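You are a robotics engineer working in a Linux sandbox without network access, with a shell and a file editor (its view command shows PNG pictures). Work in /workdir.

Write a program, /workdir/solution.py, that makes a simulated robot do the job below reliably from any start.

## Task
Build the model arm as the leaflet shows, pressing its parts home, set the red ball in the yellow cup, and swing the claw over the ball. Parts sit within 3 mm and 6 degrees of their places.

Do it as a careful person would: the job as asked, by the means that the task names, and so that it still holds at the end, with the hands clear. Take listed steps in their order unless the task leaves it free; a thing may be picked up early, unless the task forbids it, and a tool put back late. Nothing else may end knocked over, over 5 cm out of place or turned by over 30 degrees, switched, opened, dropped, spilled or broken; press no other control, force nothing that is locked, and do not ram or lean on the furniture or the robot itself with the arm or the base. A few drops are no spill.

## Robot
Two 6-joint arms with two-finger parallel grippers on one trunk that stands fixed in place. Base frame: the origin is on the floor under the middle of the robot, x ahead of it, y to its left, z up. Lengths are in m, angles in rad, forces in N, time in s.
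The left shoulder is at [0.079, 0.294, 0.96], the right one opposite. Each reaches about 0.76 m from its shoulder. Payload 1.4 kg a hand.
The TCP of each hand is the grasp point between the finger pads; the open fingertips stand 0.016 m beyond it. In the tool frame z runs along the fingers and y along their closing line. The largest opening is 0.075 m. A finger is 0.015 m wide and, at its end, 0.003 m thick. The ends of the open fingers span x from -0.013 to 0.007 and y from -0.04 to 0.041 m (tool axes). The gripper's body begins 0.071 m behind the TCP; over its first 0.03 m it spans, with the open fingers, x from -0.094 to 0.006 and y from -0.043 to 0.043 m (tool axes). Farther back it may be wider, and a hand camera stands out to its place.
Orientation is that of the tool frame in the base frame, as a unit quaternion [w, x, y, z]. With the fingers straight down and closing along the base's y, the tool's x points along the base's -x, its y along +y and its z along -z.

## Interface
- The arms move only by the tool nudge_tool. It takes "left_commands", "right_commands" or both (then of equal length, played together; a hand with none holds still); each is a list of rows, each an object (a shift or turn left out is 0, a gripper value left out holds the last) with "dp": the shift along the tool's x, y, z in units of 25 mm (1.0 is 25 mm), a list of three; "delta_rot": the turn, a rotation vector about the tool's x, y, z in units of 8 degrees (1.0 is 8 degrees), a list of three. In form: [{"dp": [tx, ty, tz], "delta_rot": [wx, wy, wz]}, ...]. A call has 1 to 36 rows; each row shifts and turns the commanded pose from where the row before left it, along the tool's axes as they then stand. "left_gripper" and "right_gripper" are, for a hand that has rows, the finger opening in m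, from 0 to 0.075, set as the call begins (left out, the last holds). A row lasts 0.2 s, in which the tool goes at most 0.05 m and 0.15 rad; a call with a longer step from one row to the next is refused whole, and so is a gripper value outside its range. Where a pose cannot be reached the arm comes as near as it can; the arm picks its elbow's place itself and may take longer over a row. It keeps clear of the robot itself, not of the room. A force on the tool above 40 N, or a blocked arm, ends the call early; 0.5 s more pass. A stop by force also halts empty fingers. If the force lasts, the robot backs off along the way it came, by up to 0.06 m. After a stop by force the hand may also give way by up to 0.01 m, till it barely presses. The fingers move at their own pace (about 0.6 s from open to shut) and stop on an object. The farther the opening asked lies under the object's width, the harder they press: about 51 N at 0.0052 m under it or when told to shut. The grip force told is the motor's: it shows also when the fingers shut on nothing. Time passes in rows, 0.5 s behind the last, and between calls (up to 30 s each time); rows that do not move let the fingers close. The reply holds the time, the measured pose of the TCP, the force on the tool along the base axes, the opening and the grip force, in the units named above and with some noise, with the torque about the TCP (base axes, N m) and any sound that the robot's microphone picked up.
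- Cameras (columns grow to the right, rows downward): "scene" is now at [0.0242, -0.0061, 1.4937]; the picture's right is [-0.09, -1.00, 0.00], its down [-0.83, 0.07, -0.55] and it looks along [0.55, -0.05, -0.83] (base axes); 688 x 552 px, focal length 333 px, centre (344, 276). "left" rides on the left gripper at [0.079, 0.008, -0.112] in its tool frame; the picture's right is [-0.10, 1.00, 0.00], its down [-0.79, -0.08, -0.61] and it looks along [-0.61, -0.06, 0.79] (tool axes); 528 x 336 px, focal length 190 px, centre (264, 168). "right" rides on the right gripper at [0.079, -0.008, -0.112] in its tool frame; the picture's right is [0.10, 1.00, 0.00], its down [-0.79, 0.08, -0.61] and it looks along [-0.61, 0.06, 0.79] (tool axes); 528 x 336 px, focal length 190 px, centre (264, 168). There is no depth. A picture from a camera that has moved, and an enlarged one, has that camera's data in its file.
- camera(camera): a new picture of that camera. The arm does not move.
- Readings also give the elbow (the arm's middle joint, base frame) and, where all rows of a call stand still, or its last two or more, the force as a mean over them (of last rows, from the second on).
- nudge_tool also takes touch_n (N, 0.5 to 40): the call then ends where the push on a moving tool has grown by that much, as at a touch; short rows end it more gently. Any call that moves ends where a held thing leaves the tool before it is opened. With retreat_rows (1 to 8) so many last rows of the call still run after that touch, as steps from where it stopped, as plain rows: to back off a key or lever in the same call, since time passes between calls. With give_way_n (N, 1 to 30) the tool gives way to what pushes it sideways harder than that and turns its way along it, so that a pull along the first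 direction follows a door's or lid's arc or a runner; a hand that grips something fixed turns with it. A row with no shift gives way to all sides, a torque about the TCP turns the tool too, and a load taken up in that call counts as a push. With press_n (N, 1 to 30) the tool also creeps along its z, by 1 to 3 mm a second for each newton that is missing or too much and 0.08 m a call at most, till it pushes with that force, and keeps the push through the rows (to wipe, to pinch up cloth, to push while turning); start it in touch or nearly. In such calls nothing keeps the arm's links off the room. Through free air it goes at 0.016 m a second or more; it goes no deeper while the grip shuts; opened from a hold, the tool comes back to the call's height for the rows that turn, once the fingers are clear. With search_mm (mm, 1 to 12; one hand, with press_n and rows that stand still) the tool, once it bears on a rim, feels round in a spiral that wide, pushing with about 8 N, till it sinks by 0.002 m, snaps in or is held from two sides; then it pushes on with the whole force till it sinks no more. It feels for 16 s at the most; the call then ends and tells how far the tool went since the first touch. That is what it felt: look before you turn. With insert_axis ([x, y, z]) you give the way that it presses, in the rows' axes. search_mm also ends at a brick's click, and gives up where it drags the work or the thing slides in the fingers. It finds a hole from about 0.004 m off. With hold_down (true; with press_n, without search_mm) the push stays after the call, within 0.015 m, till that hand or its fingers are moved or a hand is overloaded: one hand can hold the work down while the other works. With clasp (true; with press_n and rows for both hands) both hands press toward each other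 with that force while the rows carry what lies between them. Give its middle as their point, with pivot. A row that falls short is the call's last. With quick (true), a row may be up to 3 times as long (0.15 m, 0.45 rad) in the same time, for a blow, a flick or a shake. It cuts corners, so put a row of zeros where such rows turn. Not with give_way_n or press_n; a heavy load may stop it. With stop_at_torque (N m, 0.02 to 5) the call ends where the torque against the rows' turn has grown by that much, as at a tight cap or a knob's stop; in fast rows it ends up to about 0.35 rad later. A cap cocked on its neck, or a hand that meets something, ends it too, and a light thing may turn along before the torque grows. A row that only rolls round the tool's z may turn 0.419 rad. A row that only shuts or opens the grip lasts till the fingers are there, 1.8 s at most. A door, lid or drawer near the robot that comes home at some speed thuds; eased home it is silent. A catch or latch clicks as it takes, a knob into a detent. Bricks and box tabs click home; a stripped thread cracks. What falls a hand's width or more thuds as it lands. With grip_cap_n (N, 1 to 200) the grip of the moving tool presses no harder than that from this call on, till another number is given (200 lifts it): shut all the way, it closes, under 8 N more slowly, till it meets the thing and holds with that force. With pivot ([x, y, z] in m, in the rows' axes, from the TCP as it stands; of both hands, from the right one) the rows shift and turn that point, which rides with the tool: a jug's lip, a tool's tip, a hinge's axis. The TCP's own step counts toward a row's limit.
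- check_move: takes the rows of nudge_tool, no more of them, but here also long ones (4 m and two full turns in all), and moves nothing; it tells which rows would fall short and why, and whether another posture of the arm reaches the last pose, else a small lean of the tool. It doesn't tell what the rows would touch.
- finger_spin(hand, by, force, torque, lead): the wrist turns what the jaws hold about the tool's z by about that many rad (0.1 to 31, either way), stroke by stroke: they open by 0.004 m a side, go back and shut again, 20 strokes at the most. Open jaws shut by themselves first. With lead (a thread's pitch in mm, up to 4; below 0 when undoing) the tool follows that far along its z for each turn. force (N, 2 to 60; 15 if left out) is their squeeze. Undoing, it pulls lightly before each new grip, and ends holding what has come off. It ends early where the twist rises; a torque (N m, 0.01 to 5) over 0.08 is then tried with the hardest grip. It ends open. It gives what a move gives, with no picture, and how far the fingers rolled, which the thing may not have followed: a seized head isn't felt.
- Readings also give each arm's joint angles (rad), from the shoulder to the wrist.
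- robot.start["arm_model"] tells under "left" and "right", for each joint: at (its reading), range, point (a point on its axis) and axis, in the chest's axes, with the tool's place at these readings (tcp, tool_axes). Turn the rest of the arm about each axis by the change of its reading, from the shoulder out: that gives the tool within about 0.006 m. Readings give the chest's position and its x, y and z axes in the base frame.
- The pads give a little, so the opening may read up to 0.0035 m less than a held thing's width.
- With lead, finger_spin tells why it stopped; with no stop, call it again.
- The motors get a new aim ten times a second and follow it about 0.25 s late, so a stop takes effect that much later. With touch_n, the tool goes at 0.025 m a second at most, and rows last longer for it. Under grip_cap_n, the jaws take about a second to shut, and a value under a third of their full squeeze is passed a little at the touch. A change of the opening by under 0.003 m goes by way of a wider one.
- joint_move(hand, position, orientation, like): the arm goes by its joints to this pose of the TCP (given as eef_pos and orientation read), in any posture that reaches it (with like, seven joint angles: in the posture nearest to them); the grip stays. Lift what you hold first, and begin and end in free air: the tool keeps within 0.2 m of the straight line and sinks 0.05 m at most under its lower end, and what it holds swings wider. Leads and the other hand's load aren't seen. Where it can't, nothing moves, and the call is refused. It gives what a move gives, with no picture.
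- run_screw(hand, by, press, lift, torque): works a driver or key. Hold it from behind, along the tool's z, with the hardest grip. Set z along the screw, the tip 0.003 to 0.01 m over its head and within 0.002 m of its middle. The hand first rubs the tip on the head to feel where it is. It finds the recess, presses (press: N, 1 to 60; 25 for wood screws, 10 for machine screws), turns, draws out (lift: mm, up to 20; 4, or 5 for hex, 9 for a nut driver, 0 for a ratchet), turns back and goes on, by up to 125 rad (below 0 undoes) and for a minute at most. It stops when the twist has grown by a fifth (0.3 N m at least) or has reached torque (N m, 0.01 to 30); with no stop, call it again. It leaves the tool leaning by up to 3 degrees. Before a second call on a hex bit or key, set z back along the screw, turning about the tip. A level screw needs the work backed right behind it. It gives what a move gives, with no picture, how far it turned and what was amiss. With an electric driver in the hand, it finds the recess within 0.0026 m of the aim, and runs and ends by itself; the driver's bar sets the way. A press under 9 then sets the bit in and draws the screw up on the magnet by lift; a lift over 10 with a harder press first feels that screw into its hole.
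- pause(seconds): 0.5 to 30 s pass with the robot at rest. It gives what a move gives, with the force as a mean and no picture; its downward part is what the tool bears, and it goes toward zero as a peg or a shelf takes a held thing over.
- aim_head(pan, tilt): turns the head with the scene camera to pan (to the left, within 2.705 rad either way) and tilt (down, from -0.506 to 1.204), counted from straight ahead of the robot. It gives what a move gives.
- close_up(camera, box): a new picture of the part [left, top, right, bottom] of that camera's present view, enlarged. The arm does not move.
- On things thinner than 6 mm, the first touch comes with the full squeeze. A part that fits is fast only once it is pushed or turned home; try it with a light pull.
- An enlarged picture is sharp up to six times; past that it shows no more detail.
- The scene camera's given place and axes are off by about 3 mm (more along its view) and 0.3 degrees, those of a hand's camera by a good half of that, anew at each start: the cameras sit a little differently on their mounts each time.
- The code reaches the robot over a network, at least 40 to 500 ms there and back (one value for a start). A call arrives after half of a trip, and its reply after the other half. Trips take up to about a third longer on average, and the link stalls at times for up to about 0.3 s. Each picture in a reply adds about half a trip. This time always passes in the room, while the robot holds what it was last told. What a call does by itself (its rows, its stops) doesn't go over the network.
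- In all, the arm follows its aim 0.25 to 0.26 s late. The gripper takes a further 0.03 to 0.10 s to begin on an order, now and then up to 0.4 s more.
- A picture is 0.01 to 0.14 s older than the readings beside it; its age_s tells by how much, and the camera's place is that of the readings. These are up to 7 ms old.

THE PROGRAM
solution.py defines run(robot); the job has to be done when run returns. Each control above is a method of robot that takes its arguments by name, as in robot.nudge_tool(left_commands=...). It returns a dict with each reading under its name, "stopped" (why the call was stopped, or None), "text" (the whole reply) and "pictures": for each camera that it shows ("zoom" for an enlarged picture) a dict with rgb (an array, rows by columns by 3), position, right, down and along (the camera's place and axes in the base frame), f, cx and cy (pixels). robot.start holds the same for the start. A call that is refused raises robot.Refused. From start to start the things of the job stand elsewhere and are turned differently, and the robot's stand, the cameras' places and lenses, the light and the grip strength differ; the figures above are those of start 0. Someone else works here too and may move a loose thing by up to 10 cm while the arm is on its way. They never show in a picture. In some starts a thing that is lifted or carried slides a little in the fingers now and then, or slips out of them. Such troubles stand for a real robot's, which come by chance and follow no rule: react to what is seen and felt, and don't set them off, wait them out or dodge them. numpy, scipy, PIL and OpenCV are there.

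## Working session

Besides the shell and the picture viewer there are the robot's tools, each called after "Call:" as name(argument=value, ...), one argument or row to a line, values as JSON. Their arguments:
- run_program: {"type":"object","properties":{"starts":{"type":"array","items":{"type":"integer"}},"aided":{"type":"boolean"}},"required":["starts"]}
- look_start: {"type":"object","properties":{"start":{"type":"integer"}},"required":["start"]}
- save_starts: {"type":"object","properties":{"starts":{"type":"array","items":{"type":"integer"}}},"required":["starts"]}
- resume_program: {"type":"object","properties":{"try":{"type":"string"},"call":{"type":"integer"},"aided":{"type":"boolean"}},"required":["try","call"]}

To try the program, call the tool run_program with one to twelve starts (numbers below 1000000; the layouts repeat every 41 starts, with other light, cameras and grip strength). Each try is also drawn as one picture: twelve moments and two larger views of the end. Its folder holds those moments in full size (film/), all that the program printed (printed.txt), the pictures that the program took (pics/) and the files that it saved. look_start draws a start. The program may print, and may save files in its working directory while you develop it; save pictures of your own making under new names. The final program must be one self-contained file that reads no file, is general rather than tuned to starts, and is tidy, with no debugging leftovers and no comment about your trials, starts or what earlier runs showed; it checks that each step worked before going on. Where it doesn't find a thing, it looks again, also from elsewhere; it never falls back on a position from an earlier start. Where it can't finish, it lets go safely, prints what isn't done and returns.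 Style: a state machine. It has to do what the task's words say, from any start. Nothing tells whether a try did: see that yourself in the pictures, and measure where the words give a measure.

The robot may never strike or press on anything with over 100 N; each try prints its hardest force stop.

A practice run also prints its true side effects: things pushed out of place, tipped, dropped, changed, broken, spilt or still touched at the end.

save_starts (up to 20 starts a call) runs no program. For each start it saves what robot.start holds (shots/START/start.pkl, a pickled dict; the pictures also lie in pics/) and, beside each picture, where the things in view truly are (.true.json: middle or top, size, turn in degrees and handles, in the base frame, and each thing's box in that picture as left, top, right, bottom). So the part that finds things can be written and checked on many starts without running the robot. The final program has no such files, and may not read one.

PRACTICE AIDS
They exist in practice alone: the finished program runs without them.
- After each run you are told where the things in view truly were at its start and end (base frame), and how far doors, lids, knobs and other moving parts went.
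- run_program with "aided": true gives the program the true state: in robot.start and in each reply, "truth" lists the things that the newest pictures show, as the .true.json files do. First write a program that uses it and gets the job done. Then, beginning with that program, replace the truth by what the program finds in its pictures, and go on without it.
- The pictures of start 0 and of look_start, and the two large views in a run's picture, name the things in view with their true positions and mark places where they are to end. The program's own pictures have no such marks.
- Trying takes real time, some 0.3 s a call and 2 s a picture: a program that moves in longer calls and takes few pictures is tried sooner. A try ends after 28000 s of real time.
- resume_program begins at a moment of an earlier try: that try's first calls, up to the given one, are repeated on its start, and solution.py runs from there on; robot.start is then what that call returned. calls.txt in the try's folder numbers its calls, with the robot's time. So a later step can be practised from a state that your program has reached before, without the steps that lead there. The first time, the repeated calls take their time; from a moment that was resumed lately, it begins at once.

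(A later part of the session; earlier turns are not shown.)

View /tmp/m.png

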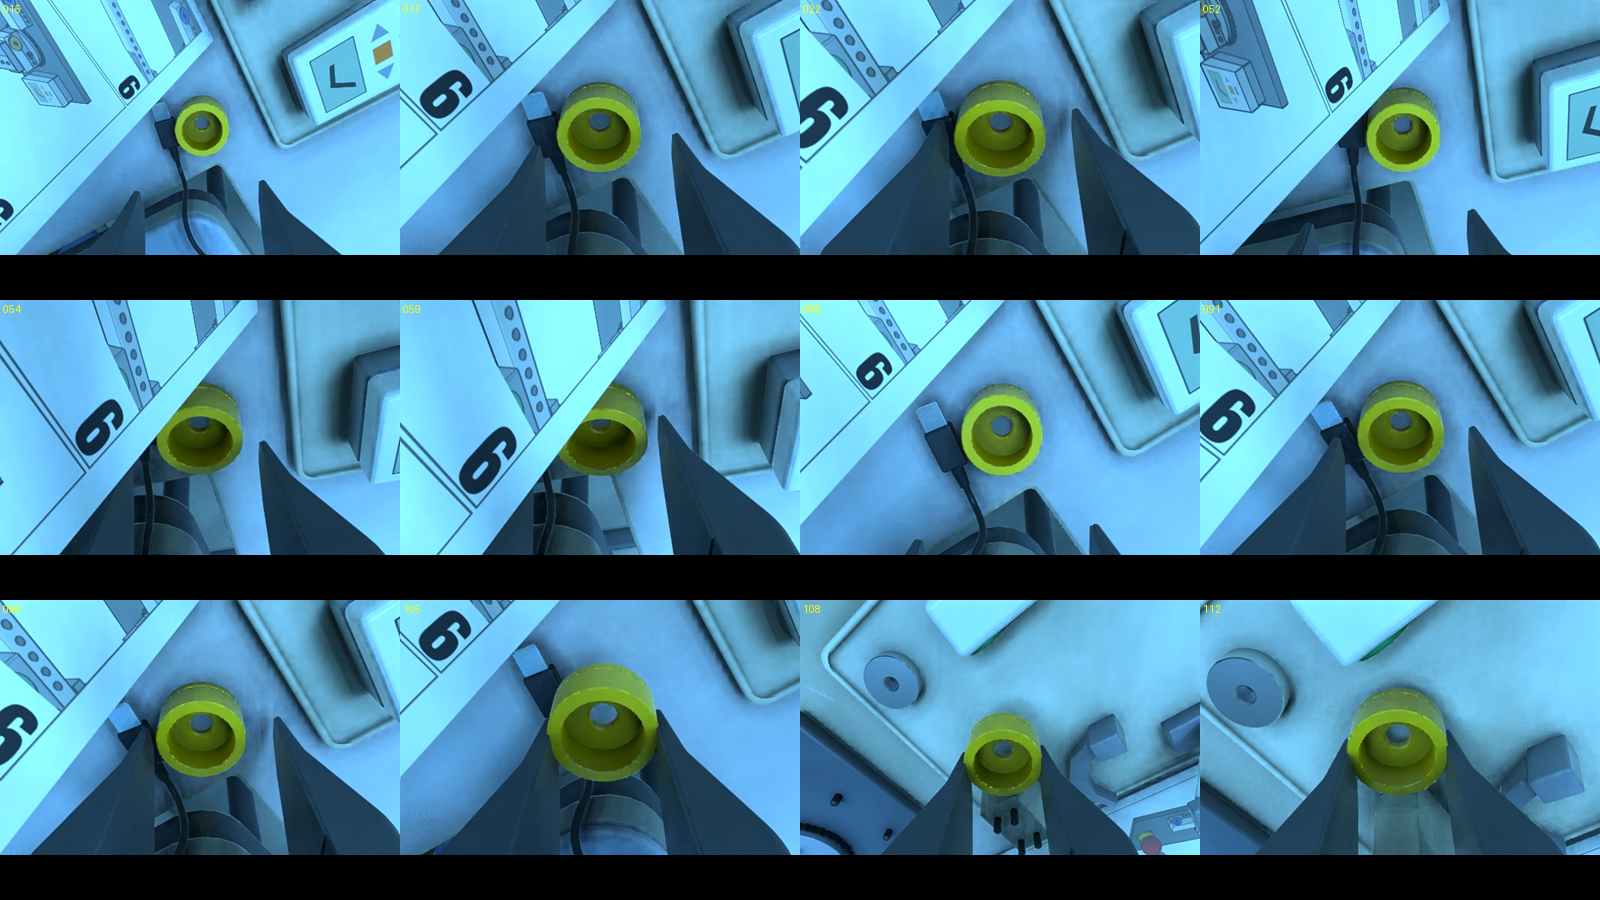

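Call:
run_program(
  starts=[82,84,85,86,91,92,95,99,102,153,158,118],
)

```text
start 82: the program ran to its end; ended at 1054 s after 677 calls; force stops 0; side effects: none; picture: runs/034_start82/film.png
truly, at the start (base frame, m): arm base middle [0.517, -0.199, 0.753], turned -85.0 degrees; counterweight middle [0.419, 0.149, 0.745], turned 146.0 degrees; claw jaw middle [0.602, 0.028, 0.779], turned -90.0 degrees; counterweight middle [0.474, 0.013, 0.75], turned -90.0 degrees; claw jaw middle [0.427, 0.033, 0.757], turned 38.0 degrees; red ball middle [0.512, -0.41, 0.766], turned -107.0 degrees; arm controller middle [0.575, 0.33, 0.761], turned -90.0 degrees; blue-hub motor middle [0.606, 0.242, 0.761], turned -90.0 degrees; ball cup middle [0.545, 0.155, 0.755], turned -90.0 degrees; orange-hub motor middle [0.554, 0.239, 0.766], turned -90.0 degrees; slanted strut middle [0.608, 0.147, 0.787], turned -90.0 degrees; boom middle [0.476, 0.252, 0.767], turned -90.0 degrees; green-hub motor middle [0.472, 0.087, 0.761], turned -90.0 degrees; main keyboard first control key middle [0.437, -0.519, 0.757], slid to -0.0 (shut 0.0, open 0.004); main keyboard first system key middle [0.443, -0.542, 0.757], slid to -0.0 (shut 0.0, open 0.004); main keyboard first shift key middle [0.458, -0.523, 0.757], slid to -0.0 (shut 0.0, open 0.004)
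truly, at the end (base frame, m): arm base middle [0.516, -0.199, 0.753], turned -85.0 degrees; counterweight middle [0.511, -0.13, 0.897], turned 99.0 degrees; claw jaw middle [0.5, -0.315, 0.873], turned 94.0 degrees; counterweight middle [0.51, -0.129, 0.908], turned -154.0 degrees; claw jaw middle [0.551, -0.311, 0.873], turned -86.0 degrees; red ball middle [0.526, -0.313, 0.797], turned -103.0 degrees; arm controller middle [0.507, -0.08, 0.772], turned -85.0 degrees; blue-hub motor middle [0.469, -0.231, 0.772], turned -86.0 degrees; ball cup middle [0.526, -0.313, 0.766], turned -114.0 degrees; orange-hub motor middle [0.513, -0.154, 0.789], turned -85.0 degrees; slanted strut middle [0.513, -0.162, 0.843], turned -86.0 degrees; boom middle [0.518, -0.22, 0.897], turned -86.0 degrees; green-hub motor middle [0.516, -0.199, 0.907], turned -85.0 degrees; main keyboard first system key middle [0.443, -0.542, 0.757], slid to -0.0 (shut 0.0, open 0.004); main keyboard first control key middle [0.437, -0.519, 0.757], slid to -0.0 (shut 0.0, open 0.004); main keyboard first alt key middle [0.45, -0.565, 0.757], slid to -0.0 (shut 0.0, open 0.004)
truly, parts that move: main keyboard first control key slides from 0 (shut) to 4 (open) mm: -0 at the start, -0 to -0 on the way, -0 at the end; main keyboard first system key slides from 0 (shut) to 4 (open) mm: -0 at the start, -0 to -0 on the way, -0 at the end; main keyboard first shift key slides from 0 (shut) to 4 (open) mm: -0 at the start, -0 to -0 on the way, -0 at the end; main keyboard first alt key slides from 0 (shut) to 4 (open) mm: -0 at the start, -0 to -0 on the way, -0 at the end; turntable turns from 0 (shut) to 100 (open) degrees: 0 at the start, 0 to 54.3 on the way, 54.3 at the end; main keyboard escape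 key slides from 0 (shut) to 4 (open) mm: -0 at the start, -0 to -0 on the way, -0 at the end; main keyboard grave key slides from 0 (shut) to 4 (open) mm: -0 at the start, -0 to -0 on the way, -0 at the end; spare mouse second button slides from 0 (shut) to 1 (open) mm: -0 at the start, -0 to -0 on the way, -0 at the end
The cup is in place.
The blue motor is in place.
The controller is in place.
The orange motor is in place.
The strut is in place.
The boom is in place.
The lower counterweight is in place.
The upper counterweight is in place.
The green motor is in place.
Trouble: the left jaw does not go home.
Trouble: the left jaw is held up on its way down.
Trouble: the jaw does not show as it was seen.
The left jaw is in place.
The right jaw is in place.
The ball is in place.
The model is built, and the claw stands 0.4 degrees off the cup.

start 84: the program ran to its end; ended at 1429 s after 766 calls; force stops 0; side effects: none; picture: runs/034_start84/film.png
truly, at the start (base frame, m): arm base middle [0.512, -0.297, 0.753], turned -92.0 degrees; counterweight middle [0.594, -0.024, 0.75], turned 47.0 degrees; claw jaw middle [0.602, -0.072, 0.779], turned -90.0 degrees; counterweight middle [0.419, -0.052, 0.745], turned 21.0 degrees; claw jaw middle [0.654, -0.324, 0.751], turned -170.0 degrees; red ball middle [0.593, -0.517, 0.766], turned -97.0 degrees; arm controller middle [0.575, 0.23, 0.761], turned -90.0 degrees; blue-hub motor middle [0.724, 0.21, 0.763], turned 178.0 degrees; ball cup middle [0.545, 0.055, 0.755], turned -90.0 degrees; orange-hub motor middle [0.54, 0.142, 0.766], turned -90.0 degrees; slanted strut middle [0.608, 0.047, 0.787], turned -90.0 degrees; boom middle [0.476, 0.152, 0.767], turned -90.0 degrees; green-hub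 motor middle [0.514, -0.015, 0.761], turned -131.0 degrees; turntable middle [0.514, -0.252, 0.766], turned to 0.0 degrees (shut 0.0, open 100.0); arm parts board middle [0.54, 0.08, 0.774], turned -90.0 degrees
truly, at the end (base frame, m): arm base middle [0.512, -0.297, 0.753], turned -92.0 degrees; counterweight middle [0.515, -0.226, 0.908], turned -23.0 degrees; claw jaw middle [0.532, -0.412, 0.873], turned -92.0 degrees; counterweight middle [0.515, -0.227, 0.897], turned -52.0 degrees; claw jaw middle [0.481, -0.41, 0.873], turned 88.0 degrees; red ball middle [0.508, -0.412, 0.797], turned -95.0 degrees; arm controller middle [0.516, -0.178, 0.772], turned -92.0 degrees; blue-hub motor middle [0.461, -0.323, 0.772], turned -92.0 degrees; ball cup middle [0.508, -0.412, 0.766], turned -125.0 degrees; orange-hub motor middle [0.514, -0.252, 0.789], turned -92.0 degrees; slanted strut middle [0.513, -0.26, 0.843], turned -92.0 degrees; boom middle [0.511, -0.318, 0.897], turned -92.0 degrees; green-hub motor middle [0.512, -0.297, 0.907], turned -92.0 degrees; main keyboard first control key middle [0.437, -0.619, 0.757], slid to -0.0 (shut 0.0, open 0.004); main keyboard first system key middle [0.443, -0.642, 0.757], slid to -0.0 (shut 0.0, open 0.004); main keyboard first shift key middle [0.458, -0.623, 0.757], slid to -0.0 (shut 0.0, open 0.004)
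truly, parts that move: turntable turns from 0 (shut) to 100 (open) degrees: 0 at the start, 0 to 56.7 on the way, 54.8 at the end; main keyboard first control key slides from 0 (shut) to 4 (open) mm: -0 at the start, -0 to -0 on the way, -0 at the end; main keyboard first system key slides from 0 (shut) to 4 (open) mm: -0 at the start, -0 to -0 on the way, -0 at the end; main keyboard first shift key slides from 0 (shut) to 4 (open) mm: -0 at the start, -0 to -0 on the way, -0 at the end; spare mouse second button slides from 0 (shut) to 1 (open) mm: -0 at the start, -0 to -0 on the way, -0 at the end; main keyboard grave key slides from 0 (shut) to 4 (open) mm: -0 at the start, -0 to -0 on the way, -0 at the end; main keyboard escape key slides from 0 (shut) to 4 (open) mm: -0 at the start, -0 to -0 on the way, -0 at the end; main keyboard tab key slides from 0 (shut) to 4 (open) mm: -0 at the start, -0 to -0 on the way, -0 at the end
The cup is in place.
Trouble: the blue motor is not to be found.
Trouble: the blue does not show as it was seen.
The blue motor is in place.
The controller is in place.
The orange motor is in place.
The strut is in place.
The boom is in place.
The lower counterweight is in place.
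The upper counterweight is in place.
The green motor is in place.
The left jaw is in place.
The right jaw is in place.
The ball is in place.
The model is built, and the claw stands 0.4 degrees off the cup.

start 85: the program ran to its end; ended at 1236 s after 793 calls; force stops 0; side effects: none; picture: runs/034_start85/film.png
truly, at the start (base frame, m): arm base middle [0.397, -0.301, 0.753], turned -88.0 degrees; counterweight middle [0.349, 0.01, 0.75], turned 15.0 degrees; claw jaw middle [0.452, -0.072, 0.779], turned -90.0 degrees; counterweight middle [0.258, 0.045, 0.745], turned 39.0 degrees; claw jaw middle [0.439, -0.021, 0.756], turned -174.0 degrees; red ball middle [0.404, -0.518, 0.766], turned -89.0 degrees; arm controller middle [0.425, 0.23, 0.761], turned -90.0 degrees; blue-hub motor middle [0.456, 0.142, 0.761], turned -90.0 degrees; ball cup middle [0.336, -0.077, 0.755], turned -17.0 degrees; orange-hub motor middle [0.407, 0.135, 0.766], turned -81.0 degrees; slanted strut middle [0.458, 0.047, 0.787], turned -90.0 degrees; boom middle [0.326, 0.152, 0.767], turned -90.0 degrees; green-hub motor middle [0.276, -0.287, 0.756], turned -99.0 degrees; turntable middle [0.395, -0.256, 0.766], turned to 0.0 degrees (shut 0.0, open 100.0); arm parts board middle [0.39, 0.08, 0.774], turned -90.0 degrees; arm leaflet middle [0.595, -0.032, 0.873], turned -90.0 degrees
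truly, at the end (base frame, m): arm base middle [0.396, -0.301, 0.753], turned -88.0 degrees; counterweight middle [0.394, -0.231, 0.897], turned -75.0 degrees; claw jaw middle [0.375, -0.417, 0.873], turned 92.0 degrees; counterweight middle [0.393, -0.231, 0.908], turned -127.0 degrees; claw jaw middle [0.426, -0.415, 0.873], turned -88.0 degrees; red ball middle [0.401, -0.416, 0.797], turned -92.0 degrees; arm controller middle [0.391, -0.182, 0.772], turned -88.0 degrees; blue-hub motor middle [0.348, -0.331, 0.772], turned -87.0 degrees; ball cup middle [0.401, -0.416, 0.766], turned -125.0 degrees; orange-hub motor middle [0.395, -0.256, 0.789], turned -88.0 degrees; slanted strut middle [0.395, -0.265, 0.843], turned -88.0 degrees; boom middle [0.397, -0.322, 0.897], turned -88.0 degrees; green-hub motor middle [0.396, -0.301, 0.907], turned -87.0 degrees; main keyboard first control key middle [0.287, -0.619, 0.757], slid to -0.0 (shut 0.0, open 0.004); main keyboard first system key middle [0.293, -0.642, 0.757], slid to -0.0 (shut 0.0, open 0.004); main keyboard first shift key middle [0.308, -0.623, 0.757], slid to -0.0 (shut 0.0, open 0.004)
truly, parts that move: turntable turns from 0 (shut) to 100 (open) degrees: 0 at the start, 0 to 56.1 on the way, 55.4 at the end; main keyboard first control key slides from 0 (shut) to 4 (open) mm: -0 at the start, -0 to -0 on the way, -0 at the end; main keyboard first shift key slides from 0 (shut) to 4 (open) mm: -0 at the start, -0 to -0 on the way, -0 at the end; main keyboard caps lock key slides from 0 (shut) to 4 (open) mm: -0 at the start, -0 to -0 on the way, -0 at the end; main keyboard first system key slides from 0 (shut) to 4 (open) mm: -0 at the start, -0 to -0 on the way, -0 at the end; main keyboard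 escape key slides from 0 (shut) to 4 (open) mm: -0 at the start, -0 to -0 on the way, -0 at the end; main keyboard grave key slides from 0 (shut) to 4 (open) mm: -0 at the start, -0 to -0 on the way, -0 at the end; spare mouse second button slides from 0 (shut) to 1 (open) mm: -0 at the start, -0 to -0 on the way, -0 at the end
The cup is in place.
The blue motor is in place.
The controller is in place.
The orange motor is in place.
The strut is in place.
The boom is in place.
The lower counterweight is in place.
The upper counterweight is in place.
The green motor is in place.
Trouble: the left jaw does not go home.
Trouble: the left jaw does not go home.
Trouble: the jaw lies 30 mm from where it was seen.
The left jaw is in place.
The right jaw is in place.
The ball is in place.
The model is built, and the claw stands 0.6 degrees off the cup.

start 86: the program ran to its end; ended at 991 s after 635 calls; force stops 0; side effects: none; picture: runs/034_start86/film.png
truly, at the start (base frame, m): arm base middle [0.509, -0.244, 0.753], turned 89.0 degrees; counterweight middle [0.403, 0.084, 0.745], turned 144.0 degrees; claw jaw middle [0.602, -0.022, 0.779], turned -90.0 degrees; counterweight middle [0.474, -0.037, 0.75], turned -90.0 degrees; claw jaw middle [0.55, -0.022, 0.779], turned 90.0 degrees; red ball middle [0.563, -0.464, 0.766], turned -112.0 degrees; arm controller middle [0.575, 0.28, 0.761], turned -90.0 degrees; blue-hub motor middle [0.602, 0.213, 0.761], turned 26.0 degrees; ball cup middle [0.545, 0.105, 0.755], turned -90.0 degrees; orange-hub motor middle [0.54, 0.192, 0.766], turned -90.0 degrees; slanted strut middle [0.607, 0.087, 0.787], turned 105.0 degrees; boom middle [0.476, 0.202, 0.767], turned -90.0 degrees; green-hub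 motor middle [0.472, 0.037, 0.761], turned -90.0 degrees; turntable middle [0.509, -0.289, 0.766], turned to 0.0 degrees (shut 0.0, open 100.0); arm parts board middle [0.54, 0.13, 0.774], turned -90.0 degrees
truly, at the end (base frame, m): arm base middle [0.509, -0.244, 0.753], turned 90.0 degrees; counterweight middle [0.508, -0.313, 0.897], turned 50.0 degrees; claw jaw middle [0.536, -0.129, 0.873], turned -90.0 degrees; counterweight middle [0.508, -0.313, 0.908], turned 122.0 degrees; claw jaw middle [0.484, -0.129, 0.873], turned 90.0 degrees; red ball middle [0.51, -0.129, 0.797], turned -105.0 degrees; arm controller middle [0.508, -0.363, 0.772], turned 90.0 degrees; blue-hub motor middle [0.559, -0.217, 0.772], turned 89.0 degrees; ball cup middle [0.51, -0.129, 0.766], turned -101.0 degrees; orange-hub motor middle [0.509, -0.289, 0.789], turned 90.0 degrees; slanted strut middle [0.509, -0.281, 0.843], turned 90.0 degrees; boom middle [0.509, -0.223, 0.897], turned 90.0 degrees; green-hub motor middle [0.509, -0.244, 0.907], turned 90.0 degrees; main keyboard first control key middle [0.437, -0.569, 0.757], slid to -0.0 (shut 0.0, open 0.004); main keyboard first system key middle [0.443, -0.592, 0.757], slid to -0.0 (shut 0.0, open 0.004); main keyboard first alt key middle [0.45, -0.615, 0.757], slid to -0.0 (shut 0.0, open 0.004)
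truly, parts that move: turntable turns from 0 (shut) to 100 (open) degrees: 0 at the start, 0 to 54.8 on the way, 54.8 at the end; main keyboard first control key slides from 0 (shut) to 4 (open) mm: -0 at the start, -0 to -0 on the way, -0 at the end; main keyboard first system key slides from 0 (shut) to 4 (open) mm: -0 at the start, -0 to -0 on the way, -0 at the end; main keyboard first shift key slides from 0 (shut) to 4 (open) mm: -0 at the start, -0 to -0 on the way, -0 at the end; main keyboard first alt key slides from 0 (shut) to 4 (open) mm: -0 at the start, -0 to -0 on the way, -0 at the end; spare mouse second button slides from 0 (shut) to 1 (open) mm: -0 at the start, -0 to -0 on the way, -0 at the end; main keyboard escape key slides from 0 (shut) to 4 (open) mm: -0 at the start, -0 to -0 on the way, -0 at the end; main keyboard grave key slides from 0 (shut) to 4 (open) mm: -0 at the start, -0 to -0 on the way, -0 at the end
The cup is in place.
The blue motor is in place.
The controller is in place.
The orange motor is in place.
The strut is in place.
Trouble: the boom does not show as it was seen.
Trouble: the left hand stays 9 mm short of the boom.
The boom is in place.
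The lower counterweight is in place.
The upper counterweight is in place.
The green motor is in place.
The left jaw is in place.
Trouble: the jaw sticks on the pegs of its stand.
The right jaw is in place.
The ball is in place.
The model is built, and the claw stands 0.3 degrees off the cup.

start 91: the program ran to its end; ended at 1204 s after 735 calls; force stops 0; side effects: none; picture: runs/034_start91/film.png
truly, at the start (base frame, m): arm base middle [0.493, -0.16, 0.753], turned -89.0 degrees; counterweight middle [0.369, 0.082, 0.745], turned -106.0 degrees; claw jaw middle [0.654, -0.189, 0.751], turned 162.0 degrees; counterweight middle [0.37, 0.207, 0.745], turned -169.0 degrees; claw jaw middle [0.485, 0.078, 0.756], turned 26.0 degrees; red ball middle [0.459, -0.361, 0.766], turned -108.0 degrees; arm controller middle [0.539, 0.374, 0.761], turned 66.0 degrees; blue-hub motor middle [0.556, 0.292, 0.761], turned -90.0 degrees; ball cup middle [0.501, 0.183, 0.755], turned 10.0 degrees; orange-hub motor middle [0.49, 0.292, 0.766], turned -90.0 degrees; slanted strut middle [0.561, 0.124, 0.787], turned -112.0 degrees; boom middle [0.426, 0.302, 0.767], turned -90.0 degrees; green-hub motor middle [0.422, 0.137, 0.761], turned -90.0 degrees; turntable middle [0.493, -0.115, 0.766], turned to 0.0 degrees (shut 0.0, open 100.0); arm parts board middle [0.49, 0.23, 0.774], turned -90.0 degrees; arm leaflet middle [0.695, 0.118, 0.873], turned -90.0 degrees
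truly, at the end (base frame, m): arm base middle [0.493, -0.16, 0.753], turned -89.0 degrees; counterweight middle [0.492, -0.09, 0.897], turned -138.0 degrees; claw jaw middle [0.467, -0.275, 0.873], turned 90.0 degrees; counterweight middle [0.493, -0.09, 0.908], turned 139.0 degrees; claw jaw middle [0.519, -0.275, 0.873], turned -90.0 degrees; red ball middle [0.495, -0.275, 0.797], turned -129.0 degrees; arm controller middle [0.492, -0.041, 0.772], turned -90.0 degrees; blue-hub motor middle [0.443, -0.188, 0.772], turned -89.0 degrees; ball cup middle [0.495, -0.275, 0.766], turned -19.0 degrees; orange-hub motor middle [0.493, -0.115, 0.789], turned -90.0 degrees; slanted strut middle [0.493, -0.123, 0.843], turned -90.0 degrees; boom middle [0.493, -0.181, 0.897], turned -90.0 degrees; green-hub motor middle [0.493, -0.16, 0.907], turned -90.0 degrees; main keyboard first alt key middle [0.4, -0.515, 0.757], slid to -0.0 (shut 0.0, open 0.004); main keyboard first system key middle [0.393, -0.492, 0.757], slid to -0.0 (shut 0.0, open 0.004); main keyboard space key middle [0.419, -0.581, 0.757], slid to -0.0 (shut 0.0, open 0.004)
truly, parts that move: turntable turns from 0 (shut) to 100 (open) degrees: 0 at the start, 0 to 58.4 on the way, 55.4 at the end; main keyboard first alt key slides from 0 (shut) to 4 (open) mm: -0 at the start, -0 to -0 on the way, -0 at the end; main keyboard first system key slides from 0 (shut) to 4 (open) mm: -0 at the start, -0 to -0 on the way, -0 at the end; main keyboard first control key slides from 0 (shut) to 4 (open) mm: -0 at the start, -0 to -0 on the way, -0 at the end; main keyboard space key slides from 0 (shut) to 4 (open) mm: -0 at the start, -0 to -0 on the way, -0 at the end; main keyboard escape key slides from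 0 (shut) to 4 (open) mm: -0 at the start, -0 to -0 on the way, -0 at the end; main keyboard grave key slides from 0 (shut) to 4 (open) mm: -0 at the start, -0 to -0 on the way, -0 at the end; spare mouse second button slides from 0 (shut) to 1 (open) mm: -0 at the start, -0 to -0 on the way, -0 at the end
The cup is in place.
The blue motor is in place.
The controller is in place.
The orange motor is in place.
The strut is in place.
The boom is in place.
The lower counterweight is in place.
The upper counterweight is in place.
Trouble: the green does not show as it was seen.
The green motor is in place.
The left jaw is in place.
Trouble: the right jaw stands 4 mm above its seat.
The right jaw is in place.
The ball is in place.
The model is built, and the claw stands 0.6 degrees off the cup.

start 92: the program ran to its end; ended at 1305 s after 865 calls; force stops 0; side effects: none; picture: runs/034_start92/film.png
truly, at the start (base frame, m): arm base middle [0.534, -0.361, 0.753], turned -86.0 degrees; counterweight middle [0.425, -0.049, 0.745], turned -158.0 degrees; claw jaw middle [0.499, -0.178, 0.754], turned 90.0 degrees; counterweight middle [0.699, -0.403, 0.745], turned 23.0 degrees; claw jaw middle [0.605, -0.02, 0.756], turned -110.0 degrees; red ball middle [0.567, -0.567, 0.766], turned -89.0 degrees; arm controller middle [0.549, 0.177, 0.761], turned -176.0 degrees; blue-hub motor middle [0.606, 0.092, 0.761], turned -90.0 degrees; ball cup middle [0.537, 0.002, 0.755], turned -118.0 degrees; orange-hub motor middle [0.548, 0.083, 0.766], turned -107.0 degrees; slanted strut middle [0.663, 0.174, 0.782], turned 71.0 degrees; boom middle [0.476, 0.102, 0.767], turned -90.0 degrees; green-hub motor middle [0.472, -0.063, 0.761], turned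 -90.0 degrees; turntable middle [0.531, -0.316, 0.766], turned to 0.0 degrees (shut 0.0, open 100.0); arm parts board middle [0.54, 0.03, 0.774], turned -90.0 degrees; arm leaflet middle [0.745, -0.082, 0.873], turned -90.0 degrees
truly, at the end (base frame, m): arm base middle [0.534, -0.361, 0.753], turned -86.0 degrees; counterweight middle [0.529, -0.291, 0.908], turned 156.0 degrees; claw jaw middle [0.515, -0.477, 0.873], turned 94.0 degrees; counterweight middle [0.529, -0.291, 0.897], turned -24.0 degrees; claw jaw middle [0.567, -0.474, 0.873], turned -86.0 degrees; red ball middle [0.542, -0.475, 0.797], turned -69.0 degrees; arm controller middle [0.526, -0.242, 0.772], turned -86.0 degrees; blue-hub motor middle [0.486, -0.392, 0.772], turned -86.0 degrees; ball cup middle [0.542, -0.475, 0.766], turned -161.0 degrees; orange-hub motor middle [0.531, -0.316, 0.789], turned -87.0 degrees; slanted strut middle [0.532, -0.324, 0.843], turned -86.0 degrees; boom middle [0.535, -0.382, 0.897], turned -86.0 degrees; green-hub motor middle [0.534, -0.361, 0.907], turned -86.0 degrees; main keyboard first control key middle [0.437, -0.669, 0.757], slid to -0.0 (shut 0.0, open 0.004); main keyboard first system key middle [0.443, -0.692, 0.757], slid to -0.0 (shut 0.0, open 0.004); main keyboard first shift key middle [0.458, -0.673, 0.757], slid to -0.0 (shut 0.0, open 0.004)
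truly, parts that move: turntable turns from 0 (shut) to 100 (open) degrees: 0 at the start, 0 to 54.3 on the way, 54.3 at the end; main keyboard first control key slides from 0 (shut) to 4 (open) mm: -0 at the start, -0 to -0 on the way, -0 at the end; main keyboard first shift key slides from 0 (shut) to 4 (open) mm: -0 at the start, -0 to -0 on the way, -0 at the end; main keyboard caps lock key slides from 0 (shut) to 4 (open) mm: -0 at the start, -0 to -0 on the way, -0 at the end; main keyboard first system key slides from 0 (shut) to 4 (open) mm: -0 at the start, -0 to -0 on the way, -0 at the end; main keyboard escape key slides from 0 (shut) to 4 (open) mm: -0 at the start, -0 to -0 on the way, -0 at the end; main keyboard grave key slides from 0 (shut) to 4 (open) mm: -0 at the start, -0 to -0 on the way, -0 at the end; spare mouse second button slides from 0 (shut) to 1 (open) mm: -0 at the start, -0 to -0 on the way, -0 at the end
The cup is in place.
The blue motor is in place.
The controller is in place.
The orange motor is in place.
The strut is in place.
The boom is in place.
The lower counterweight is in place.
The upper counterweight is in place.
Trouble: the right arm was stopped: stopped in row 10 (right hand): the held thing left the tool; the commanded pose is now the measured one.
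The green motor is in place.
The left jaw is in place.
Trouble: the left hand stays 8 mm short of the jaw.
Trouble: the left arm was stopped: stopped in row 10 (left hand): the held thing left the tool; the commanded pose is now the measured one.
Trouble: the right hand is held up on its way to the jaw.
The right jaw is in place.
The ball is in place.
The model is built, and the claw stands 0.2 degrees off the cup.

start 95: the program ran to its end; ended at 809 s after 540 calls; force stops 0; side effects: none; picture: runs/034_start95/film.png
truly, at the start (base frame, m): arm base middle [0.461, -0.144, 0.753], turned -88.0 degrees; counterweight middle [0.53, 0.124, 0.75], turned -103.0 degrees; claw jaw middle [0.552, 0.078, 0.779], turned -90.0 degrees; counterweight middle [0.424, 0.063, 0.75], turned -90.0 degrees; claw jaw middle [0.5, 0.078, 0.779], turned 90.0 degrees; red ball middle [0.542, -0.348, 0.766], turned -91.0 degrees; arm controller middle [0.525, 0.38, 0.761], turned -90.0 degrees; blue-hub motor middle [0.556, 0.292, 0.761], turned -90.0 degrees; ball cup middle [0.498, 0.182, 0.755], turned 39.0 degrees; orange-hub motor middle [0.49, 0.292, 0.766], turned -90.0 degrees; slanted strut middle [0.558, 0.197, 0.787], turned -90.0 degrees; boom middle [0.426, 0.302, 0.767], turned -90.0 degrees; green-hub motor middle [0.422, 0.137, 0.761], turned -90.0 degrees; turntable middle [0.459, -0.099, 0.766], turned to 0.0 degrees (shut 0.0, open 100.0); arm parts board middle [0.49, 0.23, 0.774], turned -90.0 degrees; arm leaflet middle [0.695, 0.118, 0.873], turned -90.0 degrees
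truly, at the end (base frame, m): arm base middle [0.46, -0.145, 0.753], turned -88.0 degrees; counterweight middle [0.458, -0.075, 0.908], turned -132.0 degrees; claw jaw middle [0.489, -0.259, 0.873], turned -88.0 degrees; counterweight middle [0.458, -0.075, 0.897], turned -170.0 degrees; claw jaw middle [0.437, -0.26, 0.873], turned 92.0 degrees; red ball middle [0.464, -0.26, 0.797], turned -73.0 degrees; arm controller middle [0.457, -0.026, 0.772], turned -88.0 degrees; blue-hub motor middle [0.411, -0.174, 0.772], turned -88.0 degrees; ball cup middle [0.464, -0.26, 0.766], turned 12.0 degrees; orange-hub motor middle [0.459, -0.1, 0.789], turned -89.0 degrees; slanted strut middle [0.459, -0.108, 0.843], turned -89.0 degrees; boom middle [0.461, -0.166, 0.897], turned -88.0 degrees; green-hub motor middle [0.46, -0.145, 0.907], turned -88.0 degrees; main keyboard first alt key middle [0.4, -0.515, 0.757], slid to -0.0 (shut 0.0, open 0.004); main keyboard first system key middle [0.393, -0.492, 0.757], slid to -0.0 (shut 0.0, open 0.004); main keyboard space key middle [0.419, -0.581, 0.757], slid to -0.0 (shut 0.0, open 0.004)
truly, parts that move: turntable turns from 0 (shut) to 100 (open) degrees: 0 at the start, 0 to 56 on the way, 56 at the end; main keyboard first alt key slides from 0 (shut) to 4 (open) mm: -0 at the start, -0 to -0 on the way, -0 at the end; main keyboard space key slides from 0 (shut) to 4 (open) mm: -0 at the start, -0 to -0 on the way, -0 at the end; main keyboard first system key slides from 0 (shut) to 4 (open) mm: -0 at the start, -0 to -0 on the way, -0 at the end; main keyboard escape key slides from 0 (shut) to 4 (open) mm: -0 at the start, -0 to -0 on the way, -0 at the end; main keyboard grave key slides from 0 (shut) to 4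 (open) mm: -0 at the start, -0 to -0 on the way, -0 at the end; spare mouse second button slides from 0 (shut) to 1 (open) mm: -0 at the start, -0 to -0 on the way, -0 at the end; spare mouse wheel turns from 0 (shut) to 360 (open) degrees: -0 at the start, -0 to -0 on the way, -0 at the end
The cup is in place.
The blue motor is in place.
The controller is in place.
Trouble: the left arm was stopped: stopped in row 8 (left hand): the held thing left the tool; the commanded pose is now the measured one.
The orange motor is in place.
The strut is in place.
The boom is in place.
The lower counterweight is in place.
The upper counterweight is in place.
The green motor is in place.
Trouble: the jaw sticks on the pegs of its stand.
The left jaw is in place.
The right jaw is in place.
The ball is in place.
The model is built, and the claw stands 0.4 degrees off the cup.

start 99: the program ran to its end; ended at 783 s after 535 calls; force stops 0; side effects: none; picture: runs/034_start99/film.png
truly, at the start (base frame, m): arm base middle [0.479, -0.255, 0.753], turned -91.0 degrees; counterweight middle [0.478, 0.038, 0.75], turned -89.0 degrees; claw jaw middle [0.54, -0.022, 0.779], turned -89.0 degrees; counterweight middle [0.365, -0.215, 0.745], turned -98.0 degrees; claw jaw middle [0.488, -0.023, 0.779], turned 91.0 degrees; red ball middle [0.449, -0.457, 0.766], turned -103.0 degrees; arm controller middle [0.51, 0.28, 0.761], turned -89.0 degrees; blue-hub motor middle [0.542, 0.192, 0.761], turned -89.0 degrees; ball cup middle [0.482, 0.104, 0.755], turned -89.0 degrees; orange-hub motor middle [0.476, 0.191, 0.766], turned -89.0 degrees; slanted strut middle [0.545, 0.097, 0.787], turned -89.0 degrees; boom middle [0.412, 0.201, 0.767], turned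 -89.0 degrees; green-hub motor middle [0.434, 0.002, 0.761], turned 89.0 degrees; turntable middle [0.48, -0.21, 0.766], turned to 0.0 degrees (shut 0.0, open 100.0); arm parts board middle [0.477, 0.129, 0.774], turned -89.0 degrees
truly, at the end (base frame, m): arm base middle [0.479, -0.255, 0.753], turned -91.0 degrees; counterweight middle [0.48, -0.185, 0.908], turned -141.0 degrees; claw jaw middle [0.5, -0.37, 0.873], turned -92.0 degrees; counterweight middle [0.481, -0.184, 0.897], turned -152.0 degrees; claw jaw middle [0.448, -0.369, 0.873], turned 88.0 degrees; red ball middle [0.477, -0.37, 0.797], turned -114.0 degrees; arm controller middle [0.481, -0.136, 0.772], turned -91.0 degrees; blue-hub motor middle [0.428, -0.282, 0.772], turned -92.0 degrees; ball cup middle [0.477, -0.37, 0.766], turned -122.0 degrees; orange-hub motor middle [0.48, -0.21, 0.789], turned -92.0 degrees; slanted strut middle [0.48, -0.218, 0.843], turned -92.0 degrees; boom middle [0.478, -0.276, 0.897], turned -92.0 degrees; green-hub motor middle [0.478, -0.255, 0.907], turned -92.0 degrees; main keyboard first control key middle [0.387, -0.569, 0.757], slid to -0.0 (shut 0.0, open 0.004); main keyboard first system key middle [0.393, -0.592, 0.757], slid to -0.0 (shut 0.0, open 0.004); main keyboard first alt key middle [0.4, -0.615, 0.757], slid to -0.0 (shut 0.0, open 0.004)
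truly, parts that move: turntable turns from 0 (shut) to 100 (open) degrees: 0 at the start, 0 to 57.2 on the way, 56 at the end; main keyboard first control key slides from 0 (shut) to 4 (open) mm: -0 at the start, -0 to -0 on the way, -0 at the end; main keyboard first system key slides from 0 (shut) to 4 (open) mm: -0 at the start, -0 to -0 on the way, -0 at the end; main keyboard first alt key slides from 0 (shut) to 4 (open) mm: -0 at the start, -0 to -0 on the way, -0 at the end; main keyboard escape key slides from 0 (shut) to 4 (open) mm: -0 at the start, -0 to -0 on the way, -0 at the end; main keyboard grave key slides from 0 (shut) to 4 (open) mm: -0 at the start, -0 to -0 on the way, -0 at the end; spare mouse second button slides from 0 (shut) to 1 (open) mm: -0 at the start, -0 to -0 on the way, -0 at the end; spare mouse wheel turns from 0 (shut) to 360 (open) degrees: -0 at the start, -0 to -0 on the way, -0 at the end
The cup is in place.
The blue motor is in place.
The controller is in place.
The orange motor is in place.
The strut is in place.
The boom is in place.
The lower counterweight is in place.
The upper counterweight is in place.
The green motor is in place.
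The left jaw is in place.
The right jaw is in place.
The ball is in place.
The model is built, and the claw stands 0.7 degrees off the cup.

start 102: the program ran to its end; ended at 962 s after 593 calls; force stops 0; side effects: none; picture: runs/034_start102/film.png
truly, at the start (base frame, m): arm base middle [0.418, -0.317, 0.753], turned -87.0 degrees; counterweight middle [0.325, -0.044, 0.745], turned -164.0 degrees; claw jaw middle [0.502, -0.072, 0.779], turned -90.0 degrees; counterweight middle [0.578, -0.346, 0.745], turned 124.0 degrees; claw jaw middle [0.45, -0.072, 0.779], turned 90.0 degrees; red ball middle [0.581, -0.505, 0.766], turned -109.0 degrees; arm controller middle [0.448, 0.164, 0.761], turned 174.0 degrees; blue-hub motor middle [0.509, 0.235, 0.761], turned 89.0 degrees; ball cup middle [0.445, 0.055, 0.755], turned -90.0 degrees; orange-hub motor middle [0.443, -0.002, 0.766], turned 172.0 degrees; slanted strut middle [0.508, 0.047, 0.787], turned -90.0 degrees; boom middle [0.376, 0.152, 0.767], turned -90.0 degrees; green-hub motor middle [0.372, -0.013, 0.761], turned -90.0 degrees; turntable middle [0.415, -0.272, 0.766], turned to 0.0 degrees (shut 0.0, open 100.0); main keyboard grave key middle [0.409, -0.596, 0.757], slid to -0.0 (shut 0.0, open 0.004); link lead second plug middle [0.61, 0.214, 0.744], turned 163.0 degrees
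truly, at the end (base frame, m): arm base middle [0.418, -0.317, 0.753], turned -87.0 degrees; counterweight middle [0.413, -0.247, 0.897], turned 147.0 degrees; claw jaw middle [0.449, -0.431, 0.873], turned -87.0 degrees; counterweight middle [0.413, -0.247, 0.908], turned 136.0 degrees; claw jaw middle [0.398, -0.433, 0.873], turned 93.0 degrees; red ball middle [0.424, -0.432, 0.797], turned -111.0 degrees; arm controller middle [0.411, -0.198, 0.772], turned -86.0 degrees; blue-hub motor middle [0.369, -0.348, 0.772], turned -87.0 degrees; ball cup middle [0.424, -0.432, 0.766], turned -97.0 degrees; orange-hub motor middle [0.415, -0.272, 0.789], turned -87.0 degrees; slanted strut middle [0.415, -0.281, 0.843], turned -87.0 degrees; boom middle [0.418, -0.338, 0.897], turned -87.0 degrees; green-hub motor middle [0.417, -0.317, 0.907], turned -87.0 degrees; main keyboard first control key middle [0.337, -0.619, 0.757], slid to -0.0 (shut 0.0, open 0.004); main keyboard first system key middle [0.343, -0.642, 0.757], slid to -0.0 (shut 0.0, open 0.004); main keyboard first shift key middle [0.358, -0.623, 0.757], slid to -0.0 (shut 0.0, open 0.004)
truly, parts that move: turntable turns from 0 (shut) to 100 (open) degrees: 0 at the start, 0 to 54.9 on the way, 54.6 at the end; main keyboard grave key slides from 0 (shut) to 4 (open) mm: -0 at the start, -0 to -0 on the way, -0 at the end; main keyboard first control key slides from 0 (shut) to 4 (open) mm: -0 at the start, -0 to -0 on the way, -0 at the end; main keyboard first system key slides from 0 (shut) to 4 (open) mm: -0 at the start, -0 to -0 on the way, -0 at the end; main keyboard first shift key slides from 0 (shut) to 4 (open) mm: -0 at the start, -0 to -0 on the way, -0 at the end; main keyboard escape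 key slides from 0 (shut) to 4 (open) mm: -0 at the start, -0 to -0 on the way, -0 at the end; spare mouse second button slides from 0 (shut) to 1 (open) mm: -0 at the start, -0 to -0 on the way, -0 at the end; spare mouse wheel turns from 0 (shut) to 360 (open) degrees: -0 at the start, -0 to -0 on the way, -0 at the end
The cup is in place.
The blue motor is in place.
The controller is in place.
The orange motor is in place.
Trouble: the right fingers shut to 25 mm on the strut.
The strut is in place.
The boom is in place.
The lower counterweight is in place.
The upper counterweight is in place.
The green motor is in place.
The left jaw is in place.
The right jaw is in place.
The ball is in place.
The model is built, and the claw stands 0.4 degrees off the cup.

start 153: the program ran to its end; ended at 1081 s after 648 calls; force stops 0; side effects: none; picture: runs/034_start153/film.png
truly, at the start (base frame, m): arm base middle [0.447, -0.215, 0.753], turned 88.0 degrees; counterweight middle [0.316, 0.096, 0.745], turned -177.0 degrees; claw jaw middle [0.372, 0.017, 0.755], turned 85.0 degrees; counterweight middle [0.615, -0.203, 0.745], turned -1.0 degrees; claw jaw middle [0.472, -0.002, 0.759], turned 67.0 degrees; red ball middle [0.441, -0.416, 0.766], turned -92.0 degrees; arm controller middle [0.475, 0.33, 0.761], turned -90.0 degrees; blue-hub motor middle [0.506, 0.242, 0.761], turned -90.0 degrees; ball cup middle [0.445, 0.155, 0.755], turned -90.0 degrees; orange-hub motor middle [0.44, 0.242, 0.766], turned -90.0 degrees; slanted strut middle [0.496, 0.089, 0.787], turned -82.0 degrees; boom middle [0.376, 0.252, 0.767], turned -90.0 degrees; green-hub motor middle [0.33, -0.072, 0.756], turned -86.0 degrees; arm parts board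 middle [0.44, 0.18, 0.774], turned -90.0 degrees; arm leaflet middle [0.645, 0.068, 0.873], turned -90.0 degrees; turntable middle [0.446, -0.26, 0.766], turned to 0.0 degrees (shut 0.0, open 100.0)
truly, at the end (base frame, m): arm base middle [0.447, -0.215, 0.753], turned 88.0 degrees; counterweight middle [0.445, -0.284, 0.908], turned -29.0 degrees; claw jaw middle [0.477, -0.101, 0.873], turned -92.0 degrees; counterweight middle [0.444, -0.285, 0.897], turned -52.0 degrees; claw jaw middle [0.425, -0.099, 0.873], turned 88.0 degrees; red ball middle [0.45, -0.1, 0.797], turned -117.0 degrees; arm controller middle [0.443, -0.334, 0.772], turned 88.0 degrees; blue-hub motor middle [0.498, -0.189, 0.772], turned 89.0 degrees; ball cup middle [0.45, -0.1, 0.766], turned -124.0 degrees; orange-hub motor middle [0.446, -0.26, 0.789], turned 89.0 degrees; slanted strut middle [0.446, -0.252, 0.843], turned 88.0 degrees; boom middle [0.448, -0.194, 0.897], turned 88.0 degrees; green-hub motor middle [0.447, -0.215, 0.907], turned 88.0 degrees; main keyboard first system key middle [0.343, -0.542, 0.757], slid to -0.0 (shut 0.0, open 0.004); main keyboard first alt key middle [0.35, -0.565, 0.757], slid to -0.0 (shut 0.0, open 0.004); main keyboard first control key middle [0.337, -0.519, 0.757], slid to -0.0 (shut 0.0, open 0.004)
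truly, parts that move: turntable turns from 0 (shut) to 100 (open) degrees: 0 at the start, 0 to 54.7 on the way, 54.7 at the end; main keyboard first system key slides from 0 (shut) to 4 (open) mm: -0 at the start, -0 to -0 on the way, -0 at the end; main keyboard first alt key slides from 0 (shut) to 4 (open) mm: -0 at the start, -0 to -0 on the way, -0 at the end; main keyboard first control key slides from 0 (shut) to 4 (open) mm: -0 at the start, -0 to -0 on the way, -0 at the end; spare mouse second button slides from 0 (shut) to 1 (open) mm: -0 at the start, -0 to -0 on the way, -0 at the end; main keyboard escape key slides from 0 (shut) to 4 (open) mm: -0 at the start, -0 to -0 on the way, -0 at the end; main keyboard grave key slides from 0 (shut) to 4 (open) mm: -0 at the start, -0 to -0 on the way, -0 at the end; spare mouse wheel turns from 0 (shut) to 360 (open) degrees: -0 at the start, -0 to -0 on the way, -0 at the end
The cup is in place.
The blue motor is in place.
The controller is in place.
The orange motor is in place.
The strut is in place.
The boom is in place.
The lower counterweight is in place.
The upper counterweight is in place.
The green motor is in place.
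Trouble: the jaw does not show in the right hand.
Trouble: the jaw does not show as it was seen.
The left jaw is in place.
Trouble: the right hand is held up on its way to the jaw.
The right jaw is in place.
The ball is in place.
The model is built, and the claw stands 0.0 degrees off the cup.

start 158: the program ran to its end; ended at 1112 s after 766 calls; force stops 0; side effects: none; picture: runs/034_start158/film.png
truly, at the start (base frame, m): arm base middle [0.465, -0.309, 0.753], turned 178.0 degrees; counterweight middle [0.44, 0.039, 0.75], turned -90.0 degrees; claw jaw middle [0.555, 0.263, 0.754], turned 171.0 degrees; counterweight middle [0.332, -0.138, 0.745], turned 17.0 degrees; claw jaw middle [0.45, -0.022, 0.779], turned 90.0 degrees; red ball middle [0.417, -0.453, 0.766], turned -100.0 degrees; arm controller middle [0.475, 0.28, 0.761], turned -90.0 degrees; blue-hub motor middle [0.506, 0.192, 0.761], turned -90.0 degrees; ball cup middle [0.4, -0.17, 0.75], turned -139.0 degrees; orange-hub motor middle [0.316, 0.053, 0.761], turned 91.0 degrees; slanted strut middle [0.508, 0.097, 0.787], turned -90.0 degrees; boom middle [0.376, 0.202, 0.767], turned -90.0 degrees; green-hub motor middle [0.451, 0.119, 0.761], turned 120.0 degrees; arm parts board middle [0.44, 0.13, 0.774], turned -90.0 degrees; arm leaflet middle [0.645, 0.018, 0.873], turned -90.0 degrees; turntable middle [0.51, -0.311, 0.766], turned to 0.0 degrees (shut 0.0, open 100.0)
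truly, at the end (base frame, m): arm base middle [0.465, -0.309, 0.753], turned 178.0 degrees; counterweight middle [0.534, -0.311, 0.908], turned 126.0 degrees; claw jaw middle [0.349, -0.328, 0.873], turned 177.0 degrees; counterweight middle [0.535, -0.311, 0.897], turned -72.0 degrees; claw jaw middle [0.351, -0.277, 0.873], turned -3.0 degrees; red ball middle [0.35, -0.304, 0.797], turned -90.0 degrees; arm controller middle [0.584, -0.314, 0.772], turned 178.0 degrees; blue-hub motor middle [0.439, -0.258, 0.772], turned 178.0 degrees; ball cup middle [0.35, -0.304, 0.766], turned -163.0 degrees; orange-hub motor middle [0.51, -0.311, 0.789], turned 177.0 degrees; slanted strut middle [0.501, -0.31, 0.843], turned 176.0 degrees; boom middle [0.444, -0.307, 0.897], turned 177.0 degrees; green-hub motor middle [0.465, -0.308, 0.907], turned 177.0 degrees; main keyboard first control key middle [0.337, -0.569, 0.757], slid to -0.0 (shut 0.0, open 0.004); main keyboard first system key middle [0.343, -0.592, 0.757], slid to -0.0 (shut 0.0, open 0.004); main keyboard first alt key middle [0.35, -0.615, 0.757], slid to -0.0 (shut 0.0, open 0.004)
truly, parts that move: turntable turns from 0 (shut) to 100 (open) degrees: 0 at the start, 0 to 55.2 on the way, 55.2 at the end; main keyboard first control key slides from 0 (shut) to 4 (open) mm: -0 at the start, -0 to -0 on the way, -0 at the end; main keyboard first system key slides from 0 (shut) to 4 (open) mm: -0 at the start, -0 to -0 on the way, -0 at the end; main keyboard first alt key slides from 0 (shut) to 4 (open) mm: -0 at the start, -0 to -0 on the way, -0 at the end; main keyboard grave key slides from 0 (shut) to 4 (open) mm: -0 at the start, -0 to -0 on the way, -0 at the end; main keyboard escape key slides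 from 0 (shut) to 4 (open) mm: -0 at the start, -0 to -0 on the way, -0 at the end; spare mouse second button slides from 0 (shut) to 1 (open) mm: -0 at the start, -0 to -0 on the way, -0 at the end; spare mouse wheel turns from 0 (shut) to 360 (open) degrees: -0 at the start, -0 to -0 on the way, -0 at the end
The cup is in place.
The blue motor is in place.
The controller is in place.
The orange motor is in place.
The strut is in place.
Trouble: the left arm was stopped: stopped in row 10 (left hand): the held thing left the tool; the commanded pose is now the measured one.
Trouble: the left arm was stopped: stopped in row 10 (left hand): the held thing left the tool; the commanded pose is now the measured one.
Trouble: the right hand stays 19 mm short of the boom.
Trouble: the boom lies 17 mm from where it was seen.
The boom is in place.
The lower counterweight is in place.
The upper counterweight is in place.
The green motor is in place.
The left jaw is in place.
The right jaw is in place.
The ball is in place.
The model is built, and the claw stands 0.6 degrees off the cup.

start 118: the program ran to its end; ended at 1069 s after 637 calls; force stops 0; side effects: none; picture: runs/034_start118/film.png
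truly, at the start (base frame, m): arm base middle [0.485, -0.15, 0.753], turned -90.0 degrees; counterweight middle [0.366, -0.042, 0.745], turned 86.0 degrees; claw jaw middle [0.479, 0.114, 0.756], turned -7.0 degrees; counterweight middle [0.374, 0.048, 0.745], turned -44.0 degrees; claw jaw middle [0.623, -0.241, 0.751], turned -148.0 degrees; red ball middle [0.434, -0.36, 0.766], turned -102.0 degrees; arm controller middle [0.525, 0.38, 0.761], turned -90.0 degrees; blue-hub motor middle [0.556, 0.292, 0.761], turned -90.0 degrees; ball cup middle [0.495, 0.205, 0.755], turned -90.0 degrees; orange-hub motor middle [0.49, 0.292, 0.766], turned -90.0 degrees; slanted strut middle [0.449, 0.061, 0.787], turned 180.0 degrees; boom middle [0.426, 0.302, 0.767], turned -90.0 degrees; green-hub motor middle [0.376, 0.128, 0.756], turned -90.0 degrees; turntable middle [0.485, -0.105, 0.766], turned to 0.0 degrees (shut 0.0, open 100.0); arm parts board middle [0.49, 0.23, 0.774], turned -90.0 degrees; arm leaflet middle [0.695, 0.118, 0.873], turned -90.0 degrees
truly, at the end (base frame, m): arm base middle [0.485, -0.15, 0.753], turned -90.0 degrees; counterweight middle [0.485, -0.08, 0.897], turned 16.0 degrees; claw jaw middle [0.511, -0.265, 0.873], turned -90.0 degrees; counterweight middle [0.485, -0.08, 0.908], turned -94.0 degrees; claw jaw middle [0.46, -0.265, 0.873], turned 90.0 degrees; red ball middle [0.485, -0.265, 0.797], turned -74.0 degrees; arm controller middle [0.485, -0.031, 0.772], turned -90.0 degrees; blue-hub motor middle [0.435, -0.178, 0.772], turned -90.0 degrees; ball cup middle [0.485, -0.265, 0.766], turned 115.0 degrees; orange-hub motor middle [0.485, -0.105, 0.789], turned -90.0 degrees; slanted strut middle [0.485, -0.114, 0.843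], turned -90.0 degrees; boom middle [0.485, -0.171, 0.897], turned -90.0 degrees; green-hub motor middle [0.485, -0.15, 0.907], turned -90.0 degrees; main keyboard first alt key middle [0.4, -0.515, 0.757], slid to -0.0 (shut 0.0, open 0.004); main keyboard first system key middle [0.393, -0.492, 0.757], slid to -0.0 (shut 0.0, open 0.004); main keyboard space key middle [0.419, -0.581, 0.757], slid to -0.0 (shut 0.0, open 0.004)
truly, parts that move: turntable turns from 0 (shut) to 100 (open) degrees: 0 at the start, 0 to 56.1 on the way, 54.7 at the end; main keyboard first alt key slides from 0 (shut) to 4 (open) mm: -0 at the start, -0 to -0 on the way, -0 at the end; main keyboard first system key slides from 0 (shut) to 4 (open) mm: -0 at the start, -0 to -0 on the way, -0 at the end; main keyboard first control key slides from 0 (shut) to 4 (open) mm: -0 at the start, -0 to -0 on the way, -0 at the end; main keyboard space key slides from 0 (shut) to 4 (open) mm: -0 at the start, -0 to -0 on the way, -0 at the end; main keyboard escape key slides from 0 (shut) to 4 (open) mm: -0 at the start, -0 to -0 on the way, -0 at the end; main keyboard grave key slides from 0 (shut) to 4 (open) mm: -0 at the start, -0 to -0 on the way, -0 at the end; spare mouse second button slides from 0 (shut) to 1 (open) mm: -0 at the start, -0 to -0 on the way, -0 at the end
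The cup is in place.
The blue motor is in place.
The controller is in place.
The orange motor is in place.
The strut is in place.
The boom is in place.
The lower counterweight is in place.
The upper counterweight is in place.
The green motor is in place.
The left jaw is in place.
The right jaw is in place.
The ball is in place.
The model is built, and the claw stands 0.0 degrees off the cup.
```

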